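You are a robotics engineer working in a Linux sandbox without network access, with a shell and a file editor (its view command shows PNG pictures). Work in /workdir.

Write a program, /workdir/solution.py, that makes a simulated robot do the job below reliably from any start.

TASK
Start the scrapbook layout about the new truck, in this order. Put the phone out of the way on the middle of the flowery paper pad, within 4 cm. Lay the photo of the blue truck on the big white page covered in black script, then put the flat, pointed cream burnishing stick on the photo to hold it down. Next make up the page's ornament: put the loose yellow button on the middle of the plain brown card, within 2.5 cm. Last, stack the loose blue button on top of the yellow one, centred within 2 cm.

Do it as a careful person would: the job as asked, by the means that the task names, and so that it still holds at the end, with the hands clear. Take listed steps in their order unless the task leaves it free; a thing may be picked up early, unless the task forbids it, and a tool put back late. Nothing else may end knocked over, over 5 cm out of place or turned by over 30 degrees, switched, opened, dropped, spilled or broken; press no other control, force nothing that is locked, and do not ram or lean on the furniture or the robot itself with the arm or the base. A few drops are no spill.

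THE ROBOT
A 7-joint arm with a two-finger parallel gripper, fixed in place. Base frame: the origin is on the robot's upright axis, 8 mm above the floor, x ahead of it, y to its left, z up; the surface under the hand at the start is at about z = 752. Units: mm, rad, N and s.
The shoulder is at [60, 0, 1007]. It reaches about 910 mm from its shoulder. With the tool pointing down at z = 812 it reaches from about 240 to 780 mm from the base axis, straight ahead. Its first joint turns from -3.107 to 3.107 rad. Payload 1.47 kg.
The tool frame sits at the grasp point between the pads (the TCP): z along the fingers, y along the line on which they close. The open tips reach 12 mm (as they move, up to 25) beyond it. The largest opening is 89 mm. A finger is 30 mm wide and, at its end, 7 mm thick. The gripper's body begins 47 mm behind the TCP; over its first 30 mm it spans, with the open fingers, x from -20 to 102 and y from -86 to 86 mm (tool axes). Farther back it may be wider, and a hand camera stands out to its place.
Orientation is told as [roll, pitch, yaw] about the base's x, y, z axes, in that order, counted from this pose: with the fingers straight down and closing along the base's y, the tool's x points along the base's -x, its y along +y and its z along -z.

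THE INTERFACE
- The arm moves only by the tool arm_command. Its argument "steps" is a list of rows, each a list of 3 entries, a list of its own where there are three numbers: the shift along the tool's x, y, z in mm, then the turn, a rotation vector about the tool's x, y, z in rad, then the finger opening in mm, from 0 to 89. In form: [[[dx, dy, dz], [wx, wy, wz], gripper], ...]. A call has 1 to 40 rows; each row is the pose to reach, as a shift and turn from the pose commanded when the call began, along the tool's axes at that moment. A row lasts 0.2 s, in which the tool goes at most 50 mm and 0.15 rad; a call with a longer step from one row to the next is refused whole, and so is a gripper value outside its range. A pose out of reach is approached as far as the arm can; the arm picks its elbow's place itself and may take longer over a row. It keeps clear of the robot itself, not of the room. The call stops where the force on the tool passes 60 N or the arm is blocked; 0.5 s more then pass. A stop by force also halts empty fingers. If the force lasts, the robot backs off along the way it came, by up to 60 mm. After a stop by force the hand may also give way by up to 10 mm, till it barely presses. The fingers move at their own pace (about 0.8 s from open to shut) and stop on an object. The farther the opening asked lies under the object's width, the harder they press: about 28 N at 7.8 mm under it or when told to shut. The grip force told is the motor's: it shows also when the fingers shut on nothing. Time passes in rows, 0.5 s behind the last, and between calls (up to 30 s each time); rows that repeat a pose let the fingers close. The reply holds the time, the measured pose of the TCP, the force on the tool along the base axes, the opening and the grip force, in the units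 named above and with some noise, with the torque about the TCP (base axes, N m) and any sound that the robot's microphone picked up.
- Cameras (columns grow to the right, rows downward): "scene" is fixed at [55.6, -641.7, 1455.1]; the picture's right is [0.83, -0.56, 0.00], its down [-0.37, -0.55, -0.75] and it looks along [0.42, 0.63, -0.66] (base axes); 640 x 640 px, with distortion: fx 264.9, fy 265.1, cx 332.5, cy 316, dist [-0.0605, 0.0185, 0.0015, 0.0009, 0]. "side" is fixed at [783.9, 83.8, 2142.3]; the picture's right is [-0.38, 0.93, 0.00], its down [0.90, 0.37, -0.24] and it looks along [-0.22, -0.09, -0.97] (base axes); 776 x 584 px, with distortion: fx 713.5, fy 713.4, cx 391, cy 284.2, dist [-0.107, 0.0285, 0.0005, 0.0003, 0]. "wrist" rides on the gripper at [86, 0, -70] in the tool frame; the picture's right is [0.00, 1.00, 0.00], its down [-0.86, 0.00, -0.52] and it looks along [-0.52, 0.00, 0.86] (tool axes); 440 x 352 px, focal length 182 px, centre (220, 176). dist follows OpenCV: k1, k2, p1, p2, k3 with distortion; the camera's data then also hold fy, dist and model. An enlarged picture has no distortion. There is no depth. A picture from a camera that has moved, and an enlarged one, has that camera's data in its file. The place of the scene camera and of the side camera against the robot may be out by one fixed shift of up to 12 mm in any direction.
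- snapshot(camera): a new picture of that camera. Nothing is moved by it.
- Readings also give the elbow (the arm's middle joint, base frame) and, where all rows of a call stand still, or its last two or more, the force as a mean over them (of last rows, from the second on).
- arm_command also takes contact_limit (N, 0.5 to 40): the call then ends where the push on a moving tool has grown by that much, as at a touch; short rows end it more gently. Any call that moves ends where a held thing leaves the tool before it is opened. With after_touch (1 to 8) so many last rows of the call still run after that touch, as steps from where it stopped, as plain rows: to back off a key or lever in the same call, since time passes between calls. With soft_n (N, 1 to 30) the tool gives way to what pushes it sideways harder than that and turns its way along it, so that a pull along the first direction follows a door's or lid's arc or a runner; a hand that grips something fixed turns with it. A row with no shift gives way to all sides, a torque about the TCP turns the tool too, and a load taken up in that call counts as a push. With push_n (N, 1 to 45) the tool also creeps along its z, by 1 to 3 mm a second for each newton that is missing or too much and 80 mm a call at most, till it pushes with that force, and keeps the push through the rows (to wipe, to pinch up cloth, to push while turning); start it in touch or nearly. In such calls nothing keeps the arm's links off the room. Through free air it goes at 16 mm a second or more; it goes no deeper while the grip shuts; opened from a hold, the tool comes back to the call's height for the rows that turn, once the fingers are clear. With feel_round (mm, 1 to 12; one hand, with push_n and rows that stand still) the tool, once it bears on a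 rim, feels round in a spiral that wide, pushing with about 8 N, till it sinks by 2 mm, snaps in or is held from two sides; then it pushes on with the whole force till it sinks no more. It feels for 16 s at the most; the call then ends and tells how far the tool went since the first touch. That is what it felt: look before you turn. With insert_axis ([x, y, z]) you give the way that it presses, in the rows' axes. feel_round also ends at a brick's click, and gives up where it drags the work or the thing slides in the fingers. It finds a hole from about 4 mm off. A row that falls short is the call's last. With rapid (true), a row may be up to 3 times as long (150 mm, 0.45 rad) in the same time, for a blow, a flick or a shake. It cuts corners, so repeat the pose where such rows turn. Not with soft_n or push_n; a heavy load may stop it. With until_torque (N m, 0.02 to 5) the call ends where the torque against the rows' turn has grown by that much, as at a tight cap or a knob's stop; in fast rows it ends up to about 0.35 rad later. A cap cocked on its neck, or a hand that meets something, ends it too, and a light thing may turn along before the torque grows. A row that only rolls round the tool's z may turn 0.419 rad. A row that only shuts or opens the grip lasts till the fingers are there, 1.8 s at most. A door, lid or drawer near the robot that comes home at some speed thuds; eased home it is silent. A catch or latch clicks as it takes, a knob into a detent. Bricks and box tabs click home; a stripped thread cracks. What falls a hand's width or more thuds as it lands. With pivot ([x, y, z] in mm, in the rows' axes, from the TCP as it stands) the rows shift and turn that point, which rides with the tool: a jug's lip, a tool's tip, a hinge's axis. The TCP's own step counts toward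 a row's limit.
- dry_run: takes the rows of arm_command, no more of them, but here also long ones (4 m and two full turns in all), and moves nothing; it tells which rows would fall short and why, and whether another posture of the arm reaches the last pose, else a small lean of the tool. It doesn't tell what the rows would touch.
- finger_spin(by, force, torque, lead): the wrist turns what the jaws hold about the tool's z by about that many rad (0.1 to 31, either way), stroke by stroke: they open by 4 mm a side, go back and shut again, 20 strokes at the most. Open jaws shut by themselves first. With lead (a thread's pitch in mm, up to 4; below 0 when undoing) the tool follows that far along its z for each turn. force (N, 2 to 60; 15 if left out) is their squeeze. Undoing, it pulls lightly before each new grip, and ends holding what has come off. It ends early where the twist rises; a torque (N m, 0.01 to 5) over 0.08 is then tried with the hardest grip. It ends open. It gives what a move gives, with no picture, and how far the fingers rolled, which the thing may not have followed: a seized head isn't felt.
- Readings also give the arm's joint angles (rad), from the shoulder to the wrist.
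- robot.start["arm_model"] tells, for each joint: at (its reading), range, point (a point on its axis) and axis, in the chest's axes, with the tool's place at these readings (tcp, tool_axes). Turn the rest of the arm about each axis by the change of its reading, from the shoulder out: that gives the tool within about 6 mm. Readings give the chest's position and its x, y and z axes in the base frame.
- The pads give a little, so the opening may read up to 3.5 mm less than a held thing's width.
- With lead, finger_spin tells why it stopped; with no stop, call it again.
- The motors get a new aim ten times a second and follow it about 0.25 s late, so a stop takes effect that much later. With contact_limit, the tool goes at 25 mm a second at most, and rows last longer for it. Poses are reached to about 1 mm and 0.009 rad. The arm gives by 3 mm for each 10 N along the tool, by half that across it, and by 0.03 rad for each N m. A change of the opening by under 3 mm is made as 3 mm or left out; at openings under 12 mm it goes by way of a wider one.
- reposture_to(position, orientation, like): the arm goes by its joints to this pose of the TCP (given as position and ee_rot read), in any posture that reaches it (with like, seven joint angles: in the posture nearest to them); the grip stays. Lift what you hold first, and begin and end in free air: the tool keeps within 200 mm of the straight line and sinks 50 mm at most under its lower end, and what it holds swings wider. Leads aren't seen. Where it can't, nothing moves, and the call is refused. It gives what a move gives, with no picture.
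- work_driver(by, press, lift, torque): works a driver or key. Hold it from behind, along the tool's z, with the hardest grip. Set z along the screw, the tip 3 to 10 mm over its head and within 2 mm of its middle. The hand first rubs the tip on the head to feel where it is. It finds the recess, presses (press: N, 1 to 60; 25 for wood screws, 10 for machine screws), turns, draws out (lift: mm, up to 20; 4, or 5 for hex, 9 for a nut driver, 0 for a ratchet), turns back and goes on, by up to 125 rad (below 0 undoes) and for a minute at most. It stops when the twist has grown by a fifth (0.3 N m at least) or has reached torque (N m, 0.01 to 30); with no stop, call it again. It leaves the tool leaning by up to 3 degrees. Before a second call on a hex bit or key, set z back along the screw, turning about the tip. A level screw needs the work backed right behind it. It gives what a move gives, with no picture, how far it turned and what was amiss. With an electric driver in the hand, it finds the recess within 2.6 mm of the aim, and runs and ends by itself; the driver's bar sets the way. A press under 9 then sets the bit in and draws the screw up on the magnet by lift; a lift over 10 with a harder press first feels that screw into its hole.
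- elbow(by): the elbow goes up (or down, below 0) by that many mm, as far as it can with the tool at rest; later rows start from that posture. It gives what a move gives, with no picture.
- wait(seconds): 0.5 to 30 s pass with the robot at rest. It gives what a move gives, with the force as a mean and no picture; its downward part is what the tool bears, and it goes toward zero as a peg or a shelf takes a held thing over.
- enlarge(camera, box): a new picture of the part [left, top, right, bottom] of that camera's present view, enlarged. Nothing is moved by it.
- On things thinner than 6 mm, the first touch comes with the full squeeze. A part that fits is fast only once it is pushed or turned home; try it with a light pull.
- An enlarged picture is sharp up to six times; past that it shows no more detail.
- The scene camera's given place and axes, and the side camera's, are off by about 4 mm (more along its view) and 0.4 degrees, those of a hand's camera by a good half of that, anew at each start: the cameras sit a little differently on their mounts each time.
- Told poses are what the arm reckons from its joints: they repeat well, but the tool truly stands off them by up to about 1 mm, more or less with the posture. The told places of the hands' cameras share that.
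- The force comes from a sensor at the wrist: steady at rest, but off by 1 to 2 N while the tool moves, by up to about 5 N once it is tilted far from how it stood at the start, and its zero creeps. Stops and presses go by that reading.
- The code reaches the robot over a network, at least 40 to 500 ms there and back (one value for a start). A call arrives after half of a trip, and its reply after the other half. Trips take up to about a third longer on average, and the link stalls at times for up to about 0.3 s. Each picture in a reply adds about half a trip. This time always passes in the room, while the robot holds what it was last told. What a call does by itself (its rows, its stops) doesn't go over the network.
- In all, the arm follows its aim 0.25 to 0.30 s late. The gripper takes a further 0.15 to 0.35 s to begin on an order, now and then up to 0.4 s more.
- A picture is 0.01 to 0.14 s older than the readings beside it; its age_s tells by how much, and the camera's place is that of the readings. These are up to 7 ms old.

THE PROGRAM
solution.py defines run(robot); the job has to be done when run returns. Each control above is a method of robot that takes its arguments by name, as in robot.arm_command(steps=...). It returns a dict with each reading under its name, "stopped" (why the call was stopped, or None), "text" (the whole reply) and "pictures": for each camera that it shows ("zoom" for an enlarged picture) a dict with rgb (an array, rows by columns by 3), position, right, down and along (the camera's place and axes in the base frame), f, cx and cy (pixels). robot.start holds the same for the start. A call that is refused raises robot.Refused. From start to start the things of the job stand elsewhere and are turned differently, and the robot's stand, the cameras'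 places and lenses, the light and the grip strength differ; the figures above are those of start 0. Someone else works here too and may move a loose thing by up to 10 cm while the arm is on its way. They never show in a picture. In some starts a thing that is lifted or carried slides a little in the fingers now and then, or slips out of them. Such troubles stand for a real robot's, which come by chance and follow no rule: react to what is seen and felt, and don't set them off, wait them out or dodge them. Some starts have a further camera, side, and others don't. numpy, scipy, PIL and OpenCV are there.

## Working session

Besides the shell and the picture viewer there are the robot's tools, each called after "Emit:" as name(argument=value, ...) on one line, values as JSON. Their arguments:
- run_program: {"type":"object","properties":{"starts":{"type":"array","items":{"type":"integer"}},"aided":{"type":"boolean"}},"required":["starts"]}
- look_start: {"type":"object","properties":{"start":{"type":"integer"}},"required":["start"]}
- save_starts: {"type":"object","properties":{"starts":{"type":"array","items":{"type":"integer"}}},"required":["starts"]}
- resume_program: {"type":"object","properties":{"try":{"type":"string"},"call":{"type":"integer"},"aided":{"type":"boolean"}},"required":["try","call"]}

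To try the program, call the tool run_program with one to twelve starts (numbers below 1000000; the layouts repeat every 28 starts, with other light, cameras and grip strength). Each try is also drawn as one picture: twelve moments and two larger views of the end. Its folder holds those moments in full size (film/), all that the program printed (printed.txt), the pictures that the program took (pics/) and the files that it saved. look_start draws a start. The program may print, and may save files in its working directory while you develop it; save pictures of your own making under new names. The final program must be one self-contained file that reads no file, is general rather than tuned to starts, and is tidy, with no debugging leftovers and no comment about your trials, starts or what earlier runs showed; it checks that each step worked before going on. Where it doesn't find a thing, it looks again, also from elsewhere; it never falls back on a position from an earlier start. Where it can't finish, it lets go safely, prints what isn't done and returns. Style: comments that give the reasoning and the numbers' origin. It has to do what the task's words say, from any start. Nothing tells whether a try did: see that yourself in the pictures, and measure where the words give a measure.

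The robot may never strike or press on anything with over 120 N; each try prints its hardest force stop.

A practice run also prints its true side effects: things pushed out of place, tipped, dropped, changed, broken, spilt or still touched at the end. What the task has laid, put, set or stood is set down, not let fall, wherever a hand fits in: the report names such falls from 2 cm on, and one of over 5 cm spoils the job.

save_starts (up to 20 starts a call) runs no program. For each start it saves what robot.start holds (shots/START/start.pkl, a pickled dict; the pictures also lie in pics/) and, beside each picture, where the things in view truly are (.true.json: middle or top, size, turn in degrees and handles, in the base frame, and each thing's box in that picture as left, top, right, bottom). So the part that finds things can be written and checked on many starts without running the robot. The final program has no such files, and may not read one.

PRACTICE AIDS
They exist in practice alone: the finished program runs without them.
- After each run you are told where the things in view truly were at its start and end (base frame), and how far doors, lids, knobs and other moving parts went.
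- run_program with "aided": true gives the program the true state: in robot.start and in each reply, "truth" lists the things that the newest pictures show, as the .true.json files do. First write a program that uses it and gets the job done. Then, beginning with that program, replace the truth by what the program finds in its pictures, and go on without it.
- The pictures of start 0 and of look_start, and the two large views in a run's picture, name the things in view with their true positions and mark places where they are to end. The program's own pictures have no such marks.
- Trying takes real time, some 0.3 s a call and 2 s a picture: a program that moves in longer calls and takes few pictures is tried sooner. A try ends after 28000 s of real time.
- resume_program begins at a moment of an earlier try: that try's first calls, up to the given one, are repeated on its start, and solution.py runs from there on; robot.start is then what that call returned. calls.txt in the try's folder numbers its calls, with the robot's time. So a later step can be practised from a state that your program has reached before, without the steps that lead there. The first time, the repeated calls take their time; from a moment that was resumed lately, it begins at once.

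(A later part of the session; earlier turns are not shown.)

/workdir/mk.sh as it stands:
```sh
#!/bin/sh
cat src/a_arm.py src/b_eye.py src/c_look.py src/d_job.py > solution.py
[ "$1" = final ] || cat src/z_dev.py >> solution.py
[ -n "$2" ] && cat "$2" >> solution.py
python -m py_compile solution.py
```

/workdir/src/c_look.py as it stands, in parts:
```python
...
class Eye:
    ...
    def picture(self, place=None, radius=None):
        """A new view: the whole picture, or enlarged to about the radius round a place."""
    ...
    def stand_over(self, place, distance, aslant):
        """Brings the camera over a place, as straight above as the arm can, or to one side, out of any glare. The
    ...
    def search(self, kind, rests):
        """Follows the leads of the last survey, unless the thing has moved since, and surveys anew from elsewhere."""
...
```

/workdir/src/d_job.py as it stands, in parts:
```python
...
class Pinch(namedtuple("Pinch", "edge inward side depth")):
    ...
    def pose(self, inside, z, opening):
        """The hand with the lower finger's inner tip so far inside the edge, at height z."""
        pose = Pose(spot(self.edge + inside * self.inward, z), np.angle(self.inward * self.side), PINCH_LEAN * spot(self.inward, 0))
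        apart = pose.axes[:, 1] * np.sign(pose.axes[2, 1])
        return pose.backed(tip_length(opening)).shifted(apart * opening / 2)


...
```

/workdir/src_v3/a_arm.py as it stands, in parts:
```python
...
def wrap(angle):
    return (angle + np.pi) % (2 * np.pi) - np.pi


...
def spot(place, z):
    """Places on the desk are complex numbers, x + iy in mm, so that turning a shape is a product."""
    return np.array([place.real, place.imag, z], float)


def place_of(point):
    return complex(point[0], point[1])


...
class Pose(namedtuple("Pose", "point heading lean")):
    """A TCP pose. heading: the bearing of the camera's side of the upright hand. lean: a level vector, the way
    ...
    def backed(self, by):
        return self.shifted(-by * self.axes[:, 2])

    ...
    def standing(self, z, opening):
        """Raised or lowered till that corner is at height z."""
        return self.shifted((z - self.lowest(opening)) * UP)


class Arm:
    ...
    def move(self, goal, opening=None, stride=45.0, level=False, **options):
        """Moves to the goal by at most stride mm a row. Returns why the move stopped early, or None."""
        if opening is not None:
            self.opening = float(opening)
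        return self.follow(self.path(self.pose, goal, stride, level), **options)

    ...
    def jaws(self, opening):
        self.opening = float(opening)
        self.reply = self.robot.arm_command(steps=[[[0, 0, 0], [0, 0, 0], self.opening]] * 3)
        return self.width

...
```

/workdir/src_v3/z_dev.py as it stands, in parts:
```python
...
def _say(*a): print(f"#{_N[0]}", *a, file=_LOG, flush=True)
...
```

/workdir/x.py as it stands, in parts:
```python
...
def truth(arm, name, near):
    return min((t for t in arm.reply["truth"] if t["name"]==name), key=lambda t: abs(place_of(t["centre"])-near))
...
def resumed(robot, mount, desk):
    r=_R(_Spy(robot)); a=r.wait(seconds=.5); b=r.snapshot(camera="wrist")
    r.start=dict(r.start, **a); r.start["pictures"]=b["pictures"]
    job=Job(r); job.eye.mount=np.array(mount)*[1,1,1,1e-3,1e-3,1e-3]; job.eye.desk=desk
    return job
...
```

Emit:
run_program(starts=[22,24,25,27], aided=true)

```text
start 22: the program ran to its end; ended at 762 s after 319 calls; force stops 0; side effects: burnisher tipped; picture: runs/033_start22/film.png
truly, at the start (base frame, mm): phone middle [518.0, -383.0, 761.0], turned -100.0 degrees; paper pad middle [711.0, 58.0, 758.0], turned -96.0 degrees; truck photo middle [439.0, -90.0, 766.0], its own corners [[369.0, -31.0, 766.0], [357.0, -132.0, 766.0], [508.0, -150.0, 766.0], [521.0, -49.0, 766.0]], 100% lying open; script scrapbook page middle [444.0, -334.0, 755.0], its own corners [[306.0, -168.0, 755.0], [278.0, -471.0, 755.0], [581.0, -500.0, 755.0], [610.0, -196.0, 755.0]], 100% lying open; paper burnisher middle [369.0, -8.0, 758.0], turned -4.0 degrees; button middle [605.0, -137.0, 757.0], turned -96.0 degrees; kraft card middle [360.0, 129.0, 755.0], its own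 corners [[311.0, 169.0, 755.0], [308.0, 93.0, 755.0], [409.0, 88.0, 755.0], [413.0, 164.0, 755.0]], 100% lying open; button middle [602.0, -67.0, 757.0], turned -96.0 degrees; teal ink pad lid middle [733.0, -215.0, 766.0], turned -96.0 degrees; stamp cleaning pad lid middle [723.0, -310.0, 766.0], turned -96.0 degrees; teal ink pad middle [733.0, -215.0, 761.0], turned -96.0 degrees; stamp cleaning pad middle [723.0, -310.0, 761.0], turned -96.0 degrees; black ink pad lid middle [742.0, -121.0, 766.0], turned -96.0 degrees; black ink pad middle [742.0, -121.0, 761.0], turned -96.0 degrees; pink dotted paper middle [519.0, 81.0, 756.0], its own corners [[443.0, 157.0, 756.0], [443.0, 5.0, 756.0], [596.0, 6.0, 756.0], [595.0, 158.0, 756.0]], 100% lying open; journaling pen middle [680.0, -466.0, 759.0], turned -93.0 degrees
truly, at the end (base frame, mm): phone middle [713.0, 59.0, 767.0], turned -84.0 degrees; paper pad middle [711.0, 58.0, 758.0], turned -96.0 degrees; truck photo middle [448.0, -335.0, 755.0], its own corners [[380.0, -274.0, 755.0], [365.0, -375.0, 755.0], [516.0, -396.0, 755.0], [531.0, -295.0, 755.0]], 100% lying open; script scrapbook page middle [444.0, -335.0, 755.0], its own corners [[307.0, -169.0, 755.0], [278.0, -473.0, 755.0], [581.0, -501.0, 755.0], [610.0, -198.0, 755.0]], 100% lying open; paper burnisher middle [447.0, -334.0, 759.0], turned -30.0 degrees; button middle [365.0, 135.0, 758.0], turned 91.0 degrees; kraft card middle [360.0, 131.0, 755.0], its own corners [[315.0, 175.0, 755.0], [305.0, 100.0, 755.0], [406.0, 87.0, 758.0], [415.0, 162.0, 755.0]], 100% lying open; button middle [364.0, 136.0, 762.0], turned 28.0 degrees; road trip stamp middle [328.0, 309.0, 768.0], turned -89.0 degrees; pink dotted paper middle [515.0,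 82.0, 756.0], its own corners [[443.0, 162.0, 756.0], [435.0, 10.0, 756.0], [587.0, 2.0, 756.0], [595.0, 154.0, 756.0]], 100% lying open; green sprig paper middle [522.0, 89.0, 755.0], its own corners [[457.0, 175.0, 755.0], [436.0, 24.0, 755.0], [587.0, 3.0, 755.0], [608.0, 154.0, 755.0]], 100% lying open; yellow check paper middle [529.0, 96.0, 755.0], its own corners [[472.0, 187.0, 755.0], [438.0, 39.0, 755.0], [587.0, 5.0, 755.0], [621.0, 153.0, 755.0]], 100% lying open; embossing crank middle [565.0, 268.0, 878.0], turned to 0.0 degrees (shut 0.0, open 1440.0); eraser middle [440.0, -91.0, 761.0], turned -6.0 degrees; love it stamp middle [334.0, 370.0, 768.0], turned -95.0 degrees; embossing folder's lid middle [470.0, 383.0, 793.0], turned to -0.0 degrees (shut 0.0, open 110.0)
truly, parts that move: embossing crank turns from 0 (shut) to 1440 (open) degrees: 0 at the start, 0 to 0 on the way, 0 at the end; paper pad's cover turns from 0 (shut) to 180 (open) degrees: -0 at the start, -0 to -0 on the way, -0 at the end; punch lever turns from 0 (shut) to 12 (open) degrees: -0 at the start, -0 to -0 on the way, -0 at the end; embossing folder's lid turns from 0 (shut) to 110 (open) degrees: -0 at the start, -0 to -0 on the way, -0 at the end; embossing folder slides from 0 (shut) to 200 (open) mm: 0 at the start, 0 to 0 on the way, 0 at the end; phone side key slides from 0 (shut) to 1 (open) mm: -0 at the start, -0 to -0 on the way, -0 at the end; volume down key slides from 0 (shut) to 1 (open) mm: -0 at the start, -0 to -0 on the way, -0 at the end; volume up key slides from 0 (shut) to 1 (open) mm: -0 at the start, -0 to -0 on the way, -0 at the end

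start 24: the program ran to its end; ended at 437 s after 181 calls; force stops 0; side effects: none; picture: runs/033_start24/film.png
truly, at the start (base frame, mm): phone middle [363.0, -440.0, 762.0], turned 97.0 degrees; paper pad middle [682.0, 132.0, 759.0], turned -177.0 degrees; truck photo middle [417.0, -21.0, 768.0], its own corners [[343.0, 33.0, 767.0], [339.0, -68.0, 767.0], [491.0, -75.0, 767.0], [495.0, 27.0, 767.0]], 100% lying open; script scrapbook page middle [441.0, -263.0, 756.0], its own corners [[291.0, -108.0, 756.0], [287.0, -413.0, 756.0], [591.0, -418.0, 756.0], [596.0, -113.0, 756.0]], 100% lying open; paper burnisher middle [277.0, 96.0, 759.0], turned 148.0 degrees; button middle [648.0, -294.0, 758.0], turned 35.0 degrees; kraft card middle [322.0, 191.0, 756.0], its own corners [[270.0, 228.0, 756.0], [272.0, 152.0, 756.0], [373.0, 155.0, 756.0], [371.0, 231.0, 756.0]], 100% lying open; button middle [615.0, -2.0, 758.0], turned 179.0 degrees; stamp cleaning pad lid middle [718.0, -217.0, 767.0], turned -91.0 degrees; stamp cleaning pad middle [718.0, -217.0, 762.0], turned -91.0 degrees; teal ink pad lid middle [720.0, -122.0, 767.0], turned -91.0 degrees; teal ink pad middle [720.0, -122.0, 762.0], turned -91.0 degrees; journaling pen middle [688.0, -377.0, 760.0], turned -88.0 degrees; pencil middle [716.0, -387.0, 760.0], turned -92.0 degrees; black ink pad lid middle [722.0, -27.0, 767.0], turned -91.0 degrees; black ink pad middle [722.0, -27.0, 762.0], turned -91.0 degrees
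truly, at the end (base frame, mm): phone middle [683.0, 132.0, 768.0], turned 101.0 degrees; paper pad middle [682.0, 132.0, 759.0], turned -177.0 degrees; truck photo middle [446.0, -268.0, 757.0], its own corners [[371.0, -215.0, 757.0], [368.0, -316.0, 757.0], [520.0, -321.0, 757.0], [523.0, -219.0, 757.0]], 100% lying open; script scrapbook page middle [442.0, -264.0, 756.0], its own corners [[293.0, -108.0, 756.0], [286.0, -413.0, 756.0], [591.0, -420.0, 756.0], [598.0, -115.0, 756.0]], 100% lying open; paper burnisher middle [422.0, -46.0, 759.0], turned 170.0 degrees; button middle [648.0, -294.0, 758.0], turned 35.0 degrees; kraft card middle [322.0, 191.0, 756.0], its own corners [[270.0, 228.0, 756.0], [272.0, 152.0, 756.0], [373.0, 155.0, 756.0], [371.0, 231.0, 756.0]], 100% lying open; button middle [615.0, -2.0, 758.0], turned 179.0 degrees; eraser middle [422.0, -16.0, 762.0], turned -1.0 degrees; pink dotted paper middle [484.0, 157.0, 757.0], its own corners [[402.0, 227.0, 757.0], [414.0, 75.0, 757.0], [566.0, 87.0, 757.0], [553.0, 239.0, 757.0]], 100% lying open; green sprig paper middle [490.0, 165.0, 757.0], its own corners [[414.0, 241.0, 757.0], [414.0, 89.0, 757.0], [566.0, 88.0, 757.0], [566.0, 241.0, 757.0]], 100% lying open; yellow check paper middle [496.0, 173.0, 756.0], its own corners [[427.0, 255.0, 756.0], [413.0, 104.0, 756.0], [565.0, 90.0, 756.0], [579.0, 242.0, 756.0]], 100% lying open; embossing crank middle [515.0, 346.0, 879.0], turned to 0.0 degrees (shut 0.0, open 1440.0)
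truly, parts that move: embossing crank turns from 0 (shut) to 1440 (open) degrees: 0 at the start, 0 to 0 on the way, 0 at the end; paper pad's cover turns from 0 (shut) to 180 (open) degrees: -0 at the start, -0 to -0 on the way, -0 at the end; punch lever turns from 0 (shut) to 12 (open) degrees: -0 at the start, -0 to -0 on the way, -0 at the end; embossing folder's lid turns from 0 (shut) to 110 (open) degrees: -0 at the start, -0 to -0 on the way, -0 at the end; embossing folder slides from 0 (shut) to 200 (open) mm: 0 at the start, 0 to 0 on the way, 0 at the end
Stopped, as eight attempts failed. Not done: put the stick on the photo; put the yellow button on the card; stack the blue button on the yellow one.

start 25: the program ran to its end; ended at 580 s after 271 calls; force stops 0; side effects: none; picture: runs/033_start25/film.png
truly, at the start (base frame, mm): phone middle [652.0, -365.0, 769.0], turned 3.0 degrees; paper pad middle [844.0, 114.0, 766.0], turned 174.0 degrees; truck photo middle [517.0, -5.0, 775.0], its own corners [[447.0, 54.0, 774.0], [436.0, -47.0, 774.0], [587.0, -64.0, 774.0], [598.0, 37.0, 774.0]], 100% lying open; script scrapbook page middle [526.0, -248.0, 763.0], its own corners [[386.0, -84.0, 763.0], [362.0, -388.0, 763.0], [666.0, -412.0, 763.0], [690.0, -108.0, 763.0]], 100% lying open; paper burnisher middle [374.0, 8.0, 766.0], turned -180.0 degrees; button middle [761.0, -123.0, 765.0], turned 68.0 degrees; kraft card middle [435.0, 213.0, 763.0], its own corners [[386.0, 253.0, 763.0], [383.0, 176.0, 763.0], [485.0, 173.0, 763.0], [487.0, 249.0, 763.0]], 100% lying open; button middle [708.0, 23.0, 765.0], turned -120.0 degrees; pink dotted paper middle [595.0, 168.0, 764.0], its own corners [[517.0, 243.0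, 764.0], [520.0, 90.0, 764.0], [673.0, 93.0, 764.0], [670.0, 246.0, 764.0]], 100% lying open; green sprig paper middle [602.0, 176.0, 764.0], its own corners [[531.0, 257.0, 764.0], [520.0, 105.0, 764.0], [672.0, 94.0, 764.0], [683.0, 246.0, 764.0]], 100% lying open; yellow check paper middle [608.0, 183.0, 763.0], its own corners [[545.0, 270.0, 763.0], [521.0, 119.0, 763.0], [672.0, 96.0, 763.0], [695.0, 247.0, 763.0]], 100% lying open; embossing crank middle [638.0, 355.0, 886.0], turned to 0.0 degrees (shut 0.0, open 1440.0); road trip stamp middle [400.0, 392.0, 776.0], turned -88.0 degrees
truly, at the end (base frame, mm): phone middle [840.0, 115.0, 775.0], turned 98.0 degrees; paper pad middle [844.0, 114.0, 766.0], turned 174.0 degrees; truck photo middle [529.0, -252.0, 764.0], its own corners [[459.0, -194.0, 764.0], [449.0, -295.0, 764.0], [600.0, -310.0, 764.0], [610.0, -209.0, 764.0]], 100% lying open; script scrapbook page middle [526.0, -248.0, 763.0], its own corners [[386.0, -84.0, 763.0], [362.0, -388.0, 763.0], [666.0, -411.0, 763.0], [690.0, -108.0, 763.0]], 100% lying open; paper burnisher middle [526.0, -227.0, 767.0], turned 153.0 degrees; button middle [438.0, 221.0, 765.0], turned -7.0 degrees; kraft card middle [440.0, 221.0, 763.0], its own corners [[395.0, 266.0, 763.0], [384.0, 191.0, 763.0], [484.0, 176.0, 763.0], [495.0, 251.0, 763.0]], 100% lying open; button middle [438.0, 221.0, 769.0], turned -36.0 degrees; road trip stamp middle [400.0, 392.0, 776.0], turned -88.0 degrees; pink dotted paper middle [602.0, 169.0, 764.0], its own corners [[524.0, 243.0, 764.0], [528.0, 91.0, 764.0], [680.0, 95.0, 764.0], [676.0, 247.0, 764.0]], 100% lying open; eraser middle [517.0, -4.0, 769.0], turned -4.0 degrees; green sprig paper middle [609.0,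 177.0, 764.0], its own corners [[537.0, 257.0, 764.0], [528.0, 105.0, 764.0], [680.0, 96.0, 764.0], [689.0, 248.0, 764.0]], 100% lying open; yellow check paper middle [615.0, 184.0, 763.0], its own corners [[551.0, 271.0, 763.0], [529.0, 120.0, 763.0], [679.0, 98.0, 763.0], [702.0, 248.0, 763.0]], 100% lying open; embossing crank middle [638.0, 355.0, 886.0], turned to 0.0 degrees (shut 0.0, open 1440.0); love it stamp middle [406.0, 454.0, 776.0], turned -94.0 degrees; embossing folder's lid middle [541.0, 469.0, 801.0], turned to -0.0 degrees (shut 0.0, open 110.0)
truly, parts that move: embossing crank turns from 0 (shut) to 1440 (open) degrees: 0 at the start, 0 to 0 on the way, 0 at the end; paper pad's cover turns from 0 (shut) to 180 (open) degrees: -0 at the start, -0 to -0 on the way, -0 at the end; embossing folder's lid turns from 0 (shut) to 110 (open) degrees: -0 at the start, -0 to -0 on the way, -0 at the end; embossing folder slides from 0 (shut) to 200 (open) mm: 0 at the start, 0 to 0 on the way, 0 at the end; volume up key slides from 0 (shut) to 1 (open) mm: -0 at the start, -0 to -0 on the way, -0 at the end; volume down key slides from 0 (shut) to 1 (open) mm: -0 at the start, -0 to -0 on the way, -0 at the end; punch lever turns from 0 (shut) to 12 (open) degrees: -0 at the start, -0 to -0 on the way, -0 at the end; phone side key slides from 0 (shut) to 1 (open) mm: -0 at the start, -0 to -0 on the way, -0 at the end

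start 27: the program ran to its end; ended at 624 s after 270 calls; force stops 0; side effects: burnisher tipped; picture: runs/033_start27/film.png
truly, at the start (base frame, mm): phone middle [524.0, -278.0, 770.0], turned 6.0 degrees; paper pad middle [729.0, 238.0, 767.0], turned 110.0 degrees; truck photo middle [442.0, 52.0, 775.0], its own corners [[366.0, 103.0, 774.0], [366.0, 1.0, 774.0], [519.0, 1.0, 774.0], [519.0, 103.0, 774.0]], 100% lying open; script scrapbook page middle [477.0, -189.0, 764.0], its own corners [[321.0, -41.0, 764.0], [330.0, -345.0, 764.0], [634.0, -337.0, 764.0], [625.0, -32.0, 764.0]], 100% lying open; paper burnisher middle [311.0, 112.0, 767.0], turned 49.0 degrees; button middle [683.0, -61.0, 765.0], turned -72.0 degrees; kraft card middle [338.0, 260.0, 764.0], its own corners [[284.0, 294.0, 764.0], [290.0, 218.0, 764.0], [391.0, 226.0, 764.0], [386.0, 302.0, 764.0]], 100% lying open; button middle [595.0, 45.0, 765.0], turned 139.0 degrees; coffee mug middle [571.0, -488.0, 810.0], turned -92.0 degrees; cream paper strip middle [456.0, -553.0, 776.0], its own corners [[380.0, -543.0, 776.0], [379.0, -560.0, 776.0], [532.0, -562.0, 776.0], [532.0, -546.0, 776.0]], 100% lying open; journaling pen middle [728.0, -291.0, 768.0], turned -86.0 degrees; yellow honeycomb tag middle [400.0, -558.0, 777.0], its own corners [[397.0, -541.0, 776.0], [391.0, -575.0, 778.0], [408.0, -576.0, 778.0], [406.0, -542.0, 776.0]], 100% lying open; floral die cut middle [373.0, -567.0, 778.0], its own corners [[366.0, -546.0, 778.0], [362.0, -587.0, 777.0], [381.0, -589.0, 778.0], [385.0, -548.0, 778.0]], 100% lying open; narrow paper strip middle [363.0, -565.0, 776.0], its own corners [[314.0, -553.0, 775.0], [313.0, -561.0, 775.0], [412.0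, -577.0, 777.0], [413.0, -568.0, 777.0]], 100% lying open; pencil middle [758.0, -301.0, 767.0], turned -90.0 degrees; orange paper strip middle [397.0, -586.0, 778.0], its own corners [[349.0, -578.0, 779.0], [349.0, -589.0, 778.0], [444.0, -593.0, 777.0], [444.0, -582.0, 778.0]], 100% lying open
truly, at the end (base frame, mm): phone middle [731.0, 239.0, 776.0], turned 113.0 degrees; paper pad middle [729.0, 239.0, 767.0], turned 110.0 degrees; truck photo middle [473.0, -190.0, 764.0], its own corners [[397.0, -139.0, 764.0], [397.0, -240.0, 764.0], [549.0, -241.0, 764.0], [550.0, -140.0, 764.0]], 100% lying open; script scrapbook page middle [477.0, -189.0, 764.0], its own corners [[321.0, -41.0, 764.0], [329.0, -346.0, 764.0], [634.0, -337.0, 764.0], [625.0, -32.0, 764.0]], 100% lying open; paper burnisher middle [473.0, -189.0, 767.0], turned -23.0 degrees; button middle [340.0, 260.0, 766.0], turned 13.0 degrees; kraft card middle [338.0, 260.0, 764.0], its own corners [[289.0, 300.0, 764.0], [286.0, 223.0, 764.0], [388.0, 220.0, 765.0], [390.0, 296.0, 764.0]], 100% lying open; button middle [341.0, 261.0, 769.0], turned -113.0 degrees; road trip stamp middle [284.0, 435.0, 777.0], turned -82.0 degrees; pink dotted paper middle [505.0, 227.0, 765.0], its own corners [[415.0, 286.0, 765.0], [445.0, 137.0, 765.0], [595.0, 168.0, 765.0], [564.0, 317.0, 765.0]], 100% lying open; eraser middle [442.0, 52.0, 769.0], turned 1.0 degrees; green sprig paper middle [510.0, 235.0, 764.0], its own corners [[426.0, 303.0, 764.0], [443.0, 151.0, 764.0], [594.0, 168.0, 764.0], [577.0, 320.0, 764.0]], 100% lying open; yellow check paper middle [515.0, 244.0, 764.0], its own corners [[437.0, 318.0, 764.0], [441.0, 166.0, 764.0], [593.0, 170.0, 764.0], [589.0, 322.0, 764.0]], 100%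 lying open; embossing crank middle [524.0, 423.0, 887.0], turned to 0.0 degrees (shut 0.0, open 1440.0); love it stamp middle [282.0, 497.0, 777.0], turned -88.0 degrees; embossing folder's lid middle [415.0, 526.0, 802.0], turned to -0.0 degrees (shut 0.0, open 110.0)
truly, parts that move: embossing crank turns from 0 (shut) to 1440 (open) degrees: 0 at the start, 0 to 0 on the way, 0 at the end; paper pad's cover turns from 0 (shut) to 180 (open) degrees: -0 at the start, -0 to -0 on the way, -0 at the end; embossing folder's lid turns from 0 (shut) to 110 (open) degrees: -0 at the start, -0 to -0 on the way, -0 at the end; embossing folder slides from 0 (shut) to 200 (open) mm: 0 at the start, 0 to 0 on the way, 0 at the end; volume up key slides from 0 (shut) to 1 (open) mm: -0 at the start, -0 to -0 on the way, -0 at the end; volume down key slides from 0 (shut) to 1 (open) mm: -0 at the start, -0 to -0 on the way, -0 at the end; phone side key slides from 0 (shut) to 1 (open) mm: -0 at the start, -0 to -0 on the way, -0 at the end; punch lever turns from 0 (shut) to 12 (open) degrees: -0 at the start, -0 to -0 on the way, -0 at the end
```

```bash
cd /workdir && python lg.py
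```

```text
start22 sv 1 carr 15 lay 1 DONE #319 cpu 123 | pad:55,41,41 phone:82,74h,76!,71,41h,81,80 page:99,93,92 photo:90,82h,80,78,81,62,82 stick:62,71h,79!,81,74h,83,56h,82,70h,66,71h,73!,79,72h,65!,66,46h,67,68 card:96,96,67,95,96 yello:97,95h,97,93h,96!,95,88h,21g,71g,71g,96,96,93,1,3 blue:97,96h,96!,96,88h,97!,97,96h,34g,78g,97,97
     #116 miss P(391,-62,780.3 h6.46 l0.00,0.00) 38 -> None 
     #116 take <stick 412.5,-57.4 a190 z761.1 s0.81> G(P(389,-62,780.3 h6.46 l0.00,0.00) c0.67) -> None 
     #126 miss P(438,-53,780.3 h6.47 l0.00,0.00) 38 -> None 
     #126 take <stick 412.0,-57.2 a191 z761.1 s0.83> G(P(436,-53,780.3 h6.47 l0.00,0.00) c1.00) -> None 
     #136 miss P(415,-58,780.3 h6.47 l0.00,0.00) 38 -> None 
     #136 take <stick 411.2,-57.7 a191 z761.1 s0.82> G(P(411,-58,780.3 h6.48 l0.00,0.00) c1.14) -> None 
start24 sv 1 carr 10 lay 1 NOT DONE #181 cpu 106 | pad:60,43 phone:81,82h,76!,74,61h,78 page:99,90 photo:92,92h,82 stick:90,86h,86!,87,68h,87,74h,86,76h,86,69h,87,76h,87,79h,88,69h,87
     #116 miss P(448,-50,781.8 h6.11 l0.00,0.00) 38 -> None 
     #116 take <stick 423.7,-45.7 a350 z762.7 s0.87> G(P(447,-50,781.8 h6.11 l0.00,0.00) c0.57) -> None 
     #126 miss P(436,-48,781.8 h6.11 l0.00,0.00) 38 -> None 
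     #126 take <stick 421.2,-45.2 a350 z762.7 s0.87> G(P(433,-47,781.8 h6.11 l0.00,0.00) c0.79) -> None 
     #136 miss P(424,-46,781.8 h6.11 l0.00,0.00) 38 -> None 
     #136 take <stick 423.0,-45.5 a350 z762.7 s0.86> G(P(423,-45,781.8 h6.11 l0.00,0.00) c0.96) -> None 
     #146 miss P(448,-50,782.5 h6.11 l-0.05,0.01) 38 -> None 
     #146 take <stick 423.3,-45.7 a350 z762.7 s0.86> G(P(448,-50,782.5 h6.11 l-0.05,0.01) c0.61) -> None 
start25 sv 1 carr 11 lay 1 DONE #271 cpu 93 | pad:67,50,50 phone:82,80h,70!,62,34h,77,78 page:99,91,93 photo:88,83h,77,52,28,48 stick:91,80h,93!,93,80h,67!,68,38h,67!,68,67 card:96,87,97,97 yello:97,97h,97!,97,95h,96!,96,94h,41g,90g,96,97,97,2,1 blue:97,96h,97!,97,95h,97!,97,96h,23g,52g,97,97
start27 sv 1 carr 11 lay 1 DONE #270 cpu 88 | pad:64,51,52 phone:81,79h,74!,83,52h,77,78 page:99,93,94 photo:92,82h,85,83,84,66,83 stick:79,83h,87!,89,76h,76!,76,48h,69,68 card:96,96,90,97,97 yello:97,97h,97!,97,92h,96!,96,92h,36g,86g,97,97,96,3,3 blue:97,96h,96!,96,95h,96!,96,96h,20g,84g,97,97
```

```bash
cd /workdir && for s in 22 27; do grep -E "truth (paper burn|eraser)|DROP stick|jaws 18.5 |left the tool" runs/033_start$s/log.txt | cut -c1-110 | head -28; echo; done; grep -E "truth (paper burn|eraser)|DROP stick" runs/033_start24/log.txt | head; grep -E "truth (paper burn|eraser)|DROP stick" runs/033_start25/log.txt | head -12
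```

```text
#1    truth paper burnisher [369.0, -8.0, 758.0] -4.0 0
#89    truth eraser [439.0, -90.0, 761.0] -6.0 0
#98 jaws 18.5 -> 22.1 
#99    truth paper burnisher [368.0, -8.0, 784.0] -4.0 0
#100    truth paper burnisher [406.0, -60.0, 785.0] -9.0 0
#101    truth paper burnisher [411.0, -58.0, 758.0] 10.0 180
#102 DROP stick P(427,-96,806.9 h-0.22 l-0.00,0.00)
#146 jaws 18.5 -> 22.1 
#147    truth paper burnisher [411.0, -58.0, 785.0] 11.0 180
#148    truth paper burnisher [449.0, -167.0, 785.0] -7.0 180
#149    truth paper burnisher [451.0, -176.0, 758.0] -5.0 179
#150 DROP stick P(434,-215,807.6 h-0.26 l0.00,-0.00)
#164 jaws 18.5 -> 22.1 
#165    truth paper burnisher [450.0, -175.0, 785.0] -5.0 179
#166    truth paper burnisher [454.0, -251.0, 783.0] -18.0 179
#167    truth paper burnisher [452.0, -267.0, 758.0] -19.0 180
#168 DROP stick P(454,-301,808.5 h-0.44 l-0.00,0.00)
#182 jaws 18.5 -> 22.1 
#183    truth paper burnisher [452.0, -267.0, 785.0] -19.0 179
#184    truth paper burnisher [446.0, -335.0, 783.0] -31.0 180
#185    truth paper burnisher [447.0, -333.0, 763.0] -30.0 179
#186    truth paper burnisher [447.0, -334.0, 759.0] -30.0 180
#203 jaws 18.5 -> 21.6 
#219 jaws 18.5 -> 22.1 
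#237 jaws 18.5 -> 22.1 
#262 jaws 18.5 -> 22.1 
#280 jaws 18.5 -> 22.1 
#298 jaws 18.5 -> 22.1 

#1    truth paper burnisher [311.0, 112.0, 767.0] 49.0 0
#89    truth eraser [442.0, 52.0, 769.0] 1.0 0
#98 jaws 18.5 -> 22.0 
#99    truth paper burnisher [311.0, 111.0, 793.0] 48.0 0
#100    truth paper burnisher [423.0, -3.0, 793.0] 12.0 0
#101    truth paper burnisher [434.0, -21.0, 767.0] 4.0 0
#102 DROP stick P(449,-45,816.3 h0.05 l0.01,-0.00)
#116 jaws 18.5 -> 22.0 
#117    truth paper burnisher [433.0, -22.0, 793.0] 4.0 0
#118    truth paper burnisher [454.0, -76.0, 794.0] -5.0 0
#119    truth paper burnisher [455.0, -122.0, 767.0] -9.0 179
#120 DROP stick P(470,-125,816.0 h-0.23 l-0.00,-0.00)
#134 jaws 18.5 -> 22.0 
#135    truth paper burnisher [455.0, -122.0, 794.0] -10.0 179
#136    truth paper burnisher [472.0, -189.0, 793.0] -23.0 180
#137    truth paper burnisher [473.0, -189.0, 773.0] -22.0 179
#138    truth paper burnisher [473.0, -189.0, 768.0] -23.0 179
#155 jaws 18.5 -> 21.6 
#173 jaws 18.5 -> 21.6 
#191 jaws 18.5 -> 21.6 
#213 jaws 18.5 -> 22.0 
#231 jaws 18.5 -> 22.0 
#249 jaws 18.5 -> 21.6 

#1    truth paper burnisher [277.0, 96.0, 759.0] 148.0 0
#89    truth eraser [417.0, -18.0, 762.0] -1.0 0
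#99    truth paper burnisher [277.0, 97.0, 786.0] 149.0 0
#100    truth paper burnisher [415.0, -41.0, 785.0] 152.0 0
#101    truth paper burnisher [422.0, -46.0, 759.0] 170.0 0
#102 DROP stick P(435,-85,810.1 h-0.47 l0.01,-0.00)
#114    truth eraser [419.0, -17.0, 762.0] -1.0 0
#134    truth eraser [421.0, -17.0, 762.0] -1.0 0
#1    truth paper burnisher [374.0, 8.0, 766.0] -180.0 0
#89    truth eraser [517.0, -4.0, 769.0] -4.0 0
#99    truth paper burnisher [373.0, 9.0, 793.0] -180.0 0
#100    truth paper burnisher [424.0, -37.0, 793.0] 173.0 0
#101    truth paper burnisher [435.0, -47.0, 766.0] 174.0 0
#102 DROP stick P(455,-71,815.6 h-0.19 l0.00,-0.00)
#117    truth paper burnisher [434.0, -48.0, 793.0] 174.0 0
#118    truth paper burnisher [496.0, -146.0, 794.0] 162.0 0
#119    truth paper burnisher [500.0, -150.0, 767.0] 164.0 0
#120 DROP stick P(516,-194,815.8 h-0.39 l-0.01,0.00)
#135    truth paper burnisher [500.0, -150.0, 793.0] 164.0 0
#136    truth paper burnisher [521.0, -216.0, 793.0] 155.0 0
```

```bash
cd /workdir && grep -E "truth|carry|lay_photo" runs/022_start10/log.txt | cut -c1-150 | head -32; cat x1.py | head -40
```

```text
#1    truth phone [503.0, -249.0, 766.0] -75.0 0
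#1    truth paper pad [768.0, 119.0, 763.0] -92.0 0
#1    truth truck photo [505.0, -45.0, 771.0]  
#1    truth script scrapbook page [525.0, -288.0, 760.0]  
#1    truth paper burnisher [569.0, 14.0, 763.0] -16.0 0
#1    truth button [743.0, -256.0, 761.0] -38.0 0
#1    truth kraft card [414.0, 169.0, 760.0]  
#1    truth button [729.0, -3.0, 761.0] 107.0 0
#37    truth phone [503.0, -249.0, 793.0] -75.0 0
#38    truth phone [766.0, 120.0, 798.0] -80.0 0
#39    truth phone [766.0, 119.0, 778.0] -80.0 0
#40    truth phone [766.0, 119.0, 772.0] -80.0 0
#43 carry step phone <phone 501.7,-248.8 a15 z770.0 s0.80> <paper pad 763.9,118.2 a-2 z766.0 s0.60> -> None 
#57    truth truck photo [506.0, -48.0, 771.0]  
#59    truth truck photo [507.0, -50.0, 774.0]  
#60    truth truck photo [508.0, -34.0, 816.0]  
#61    truth truck photo [525.0, -305.0, 817.0]  
#62    truth truck photo [528.0, -289.0, 765.0]  
#63    truth truck photo [528.0, -292.0, 766.0]  
#64    truth truck photo [528.0, -292.0, 760.0]  
#66 lay_photo <photo 501.7,-44.8 a356 z770.0 s0.90> <page 521.3,-293.4 a-2 z759.0 s1.00> -> None 
#69    truth eraser [505.0, -45.0, 765.0] -2.0 0
#79    truth paper burnisher [570.0, 15.0, 788.0] -16.0 0
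#80    truth paper burnisher [521.0, -291.0, 788.0] -22.0 0
#81    truth paper burnisher [522.0, -290.0, 766.0] -22.0 0
#82    truth truck photo [527.0, -294.0, 760.0]  
#82    truth paper burnisher [522.0, -290.0, 763.0] -23.0 0
#85 carry step stick <stick 566.8,13.9 a164 z765.0 s0.88> <photo 524.4,-291.7 a1 z759.0 s0.67> -> None 
#100    truth button [741.0, -256.0, 787.0] -38.0 0
#101    truth button [687.0, -103.0, 761.0] -15.0 0
#103 carry step yellow button <yellow button 739.5,-256.2 a0 z763.0 s0.97> <card 412.1,167.7 a1 z759.0 s0.95> -> None 
#116    truth button [686.0, -103.0, 788.0] -15.0 0
def run(robot):
    job=resumed(robot,[1.,4.4,-4.1,4.8,-1.,-.3],759.1); arm,eye=job.arm,job.eye
    b=743-256j; ends=[410+50j,690-70j]; R={}; t0=_time.time(); bad=0
    for trial in range(420):
        c=grip,h=((0,27),(19,27),(0,13))[trial%3]; r=R.setdefault(c,[0,[]])
        L=.06*(abs(b-60)>700)
        def P(p,z): return Pose(spot(p+40*L,0),np.angle(p-60),L*unit(np.angle(p-60))).standing(z,22)
        t=truth(arm,'button',b); b=place_of(t['centre']); z=t['centre'][2]-2; was=t['tilt']
        if abs(place_of(arm.pose.point)-b)>4 or arm.pose.point[2]>800: arm.move(P(b,z+20),30)
        arm.move(P(b,z-.3),stride=6); arm.jaws(grip)
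        if arm.width<20.5:
            bad+=1; arm.jaws(30); arm.move(arm.pose.backed(30))
            if bad>5: print('stuck',t); break
            continue
        bad=0; r[0]+=1; goal=max(ends,key=lambda e:abs(e-b))
        why=arm.move(P(b,759+h),stride=12) or arm.move(P(goal,759+h),stride=20) or arm.move(P(goal,759),stride=6)
        b=place_of(arm.pose.point); w=arm.width; arm.jaws(30)
        if why or w<20.5:
            arm.move(P(b,790)); t=truth(arm,'button',b)
            r[1].append(f"{abs(place_of(t['centre'])-b):.0f}"+('F' if abs(t['tilt']-was)>120 else 'E' if abs(t['tilt']-was)>25 else ''))
        b=place_of(truth(arm,'button',b)['centre'])
    for c,r in R.items(): print(c,r[0],' '.join(r[1]))
```

```bash
cd /workdir && cat > x1.py <<'E'
def run(robot):
    job=resumed(robot,[1.,4.4,-4.1,4.8,-1.,-.3],759.1); arm,eye=job.arm,job.eye
    b=522-290j; ends=[480-390j,540-140j]; R={}; bad=0; N='paper burnisher'
    eye.stand_over(b,400,False); eye.picture(); arm.jaws(38)
    def P(p,z,a=None):
        o=np.angle(p-60); return Pose(spot(p,0),o if a is None else o+wrap(2*(a-o))/2,np.zeros(3)).standing(z,22)
    for trial in range(330):
        c=h,st=((27,20),(16,20),(27,10))[trial%3]; r=R.setdefault(c,[0,[]])
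        t=truth(arm,N,b); b=place_of(t['centre']); a=np.radians(t['yaw']); was=t['tilt']; z=760
        if 30<was<150:
            ac=1j*np.exp(1j*a); arm.move(P(b-25*ac,800,a),0); arm.move(P(b-25*ac,774,a),stride=10); arm.move(P(b+5*ac,774,a),stride=3); arm.move(P(b,800,a),38); arm.jaws(38)
            _say('toppled',truth(arm,N,b)['tilt']); bad+=1
            if bad>5: print('edge',t); break
            continue
        if abs(place_of(arm.pose.point)-b)>4 or arm.pose.point[2]>800: arm.move(P(b,z+25,a),38)
        arm.move(P(b,z-.3,a),stride=6); arm.jaws(18.5)
        if arm.width<20.5:
            bad+=1; arm.jaws(38); arm.move(arm.pose.backed(30))
            if bad>5: print('stuck',t); break
            continue
        bad=0; r[0]+=1; goal=max(ends,key=lambda e:abs(e-b))
        why=arm.move(P(b,759.5+h,a),stride=12) or arm.move(P(goal,759.5+h),stride=st) or arm.move(P(goal,760),stride=6)
        b=place_of(arm.pose.point); w=arm.width; arm.jaws(38)
        if why or w<20.5:
            arm.move(arm.pose.standing(795,38)); t=truth(arm,N,b)
            r[1].append(f"{abs(place_of(t['centre'])-b):.0f}"+('F' if abs(t['tilt']-was)>120 else 'E' if abs(t['tilt']-was)>25 else ''))
    for c,r in R.items(): print(c,r[0],' '.join(r[1]))
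E
cat exp_arm.py x1.py > x.py; ./mk.sh dev x.py
```

```text
(no output)
```

Emit:
resume_program(try="022_start10", call=95, aided=true)

```text
start 10: the program crashed; ended at 4045 s after 1860 calls; force stops 0; side effects: burnisher tipped; page was pushed out of place; picture: runs/034_start10/film.png
truly, at the start (base frame, mm): phone middle [503.0, -249.0, 766.0], turned -75.0 degrees; paper pad middle [768.0, 119.0, 763.0], turned -92.0 degrees; truck photo middle [505.0, -45.0, 771.0], its own corners [[432.0, 10.0, 770.0], [426.0, -91.0, 770.0], [578.0, -101.0, 770.0], [584.0, 1.0, 770.0]], 100% lying open; script scrapbook page middle [525.0, -288.0, 760.0], its own corners [[378.0, -130.0, 760.0], [367.0, -435.0, 760.0], [672.0, -445.0, 760.0], [682.0, -141.0, 760.0]], 100% lying open; paper burnisher middle [569.0, 14.0, 763.0], turned -16.0 degrees; button middle [743.0, -256.0, 761.0], turned -38.0 degrees; kraft card middle [414.0, 169.0, 760.0], its own corners [[363.0, 206.0, 760.0], [363.0, 130.0, 760.0], [465.0, 131.0, 760.0], [464.0, 207.0, 760.0]], 100% lying open; button middle [729.0, -3.0, 761.0], turned 107.0 degrees; stamp cleaning pad lid middle [802.0, -248.0, 771.0], turned -92.0 degrees; stamp cleaning pad middle [802.0, -248.0, 766.0], turned -92.0 degrees; teal ink pad lid middle [806.0, -153.0, 771.0], turned -92.0 degrees; teal ink pad middle [806.0, -153.0, 766.0], turned -92.0 degrees; journaling pen middle [768.0, -406.0, 764.0], turned -89.0 degrees; black ink pad lid middle [810.0, -58.0, 771.0], turned -92.0 degrees; black ink pad middle [810.0, -58.0, 766.0], turned -92.0 degrees; pink dotted paper middle [575.0, 131.0, 761.0], its own corners [[495.0, 202.0, 761.0], [504.0, 50.0, 761.0], [656.0, 60.0, 761.0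], [647.0, 212.0, 761.0]], 100% lying open
truly, at the end (base frame, mm): 
truly, parts that move: embossing crank turns from 0 (shut) to 1440 (open) degrees: 0 at the start, 0 to 0 on the way, 0 at the end; paper pad's cover turns from 0 (shut) to 180 (open) degrees: -0 at the start, -0 to -0 on the way, -0 at the end; punch lever turns from 0 (shut) to 12 (open) degrees: -0 at the start, -0 to -0 on the way, -0 at the end; embossing folder's lid turns from 0 (shut) to 110 (open) degrees: -0 at the start, -0 to -0 on the way, -0 at the end; embossing folder slides from 0 (shut) to 200 (open) mm: 0 at the start, 0 to 0 on the way, 0 at the end
Traceback (most recent call last):
  File "solution.py", line 1161, in run
    t=truth(arm,N,b); b=place_of(t['centre']); a=np.radians(t['yaw']); was=t['tilt']; z=760
  File "solution.py", line 1144, in truth
    return min((t for t in arm.reply["truth"] if t["name"]==name), key=lambda t: abs(place_of(t["centre"])-near))
ValueError: min() iterable argument is empty
```

```bash
cd /workdir; tail -5 runs/034_start10/log.txt | cut -c1-200; tail -3 runs/034_start10/calls.txt | cut -c1-200; grep -c "jaws 18.5" runs/034_start10/log.txt;  grep -c "left the tool" runs/034_start10/log.txt; python - <<'E'
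import re
L=open('runs/034_start10/log.txt').read().split('\n'); tilt=0; n=0; ev=[]
for l in L:
    if 'jaws 18.5' in l: n+=1
    m=re.search(r'truth paper burnisher \[(.*?)\] (\S+) (\S+)',l)
    if m:
        t=float(m[3])
        if abs(t-tilt)>25: ev.append(f'[tilt{t:.0f}]')
        tilt=t
    m=re.search(r'MOVE P\(\d+,-?\d+,([\d.]+) .*row (\d+): the held',l)
    if m: ev.append(f'{n}:z{float(m[1])-784.7:.0f}r{m[2]}')
    if 'toppled' in l: ev.append('T')
print(*ev)
E
```

```text
#1854 jaws 38 -> 38.0 
#1856    truth truck photo [544.0, -190.0, 760.0]  
#1856    truth script scrapbook page [528.0, -162.0, 760.0]  
#1856 jaws 18.5 -> 22.0 
#1860 jaws 38 -> 38.0 
1953 4042.3 s arm_command
1954 4043.7 s arm_command
1955 4045.4 s arm_command
289
73
1:z0r6 2:z16r14 3:z27r14 9:z27r10 12:z27r32 18:z27r19 26:z16r17 40:z27r18 41:z16r6 42:z27r17 43:z27r6 45:z27r3 47:z16r13 53:z16r7 54:z27r22 60:z27r24 63:z27r36 72:z27r7 81:z27r16 85:z27r18 87:z27r23 93:z27r36 96:z27r23 100:z0r4 102:z0r6 109:z27r9 110:z16r13 117:z27r12 131:z16r17 133:z27r7 135:z27r3 [tilt90] 136:z0r6 [tilt180] T 140:z27r14 144:z27r13 151:z16r14 154:z16r5 164:z0r6 166:z16r2 167:z27r18 168:z27r12 170:z27r15 172:z16r10 [tilt130] 176:z0r6 [tilt180] 181:z16r5 182:z27r8 185:z27r22 186:z27r3 199:z16r11 208:z16r7 211:z16r15 212:z27r8 214:z16r18 215:z27r3 219:z27r15 221:z27r25 226:z16r2 228:z27r7 232:z16r13 233:z27r11 235:z16r7 236:z27r12 237:z27r3 238:z16r11 241:z16r18 246:z27r9 251:z27r31 254:z27r8 257:z27r20 258:z27r8 264:z27r11 272:z27r8 279:z27r11 284:z27r18
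```

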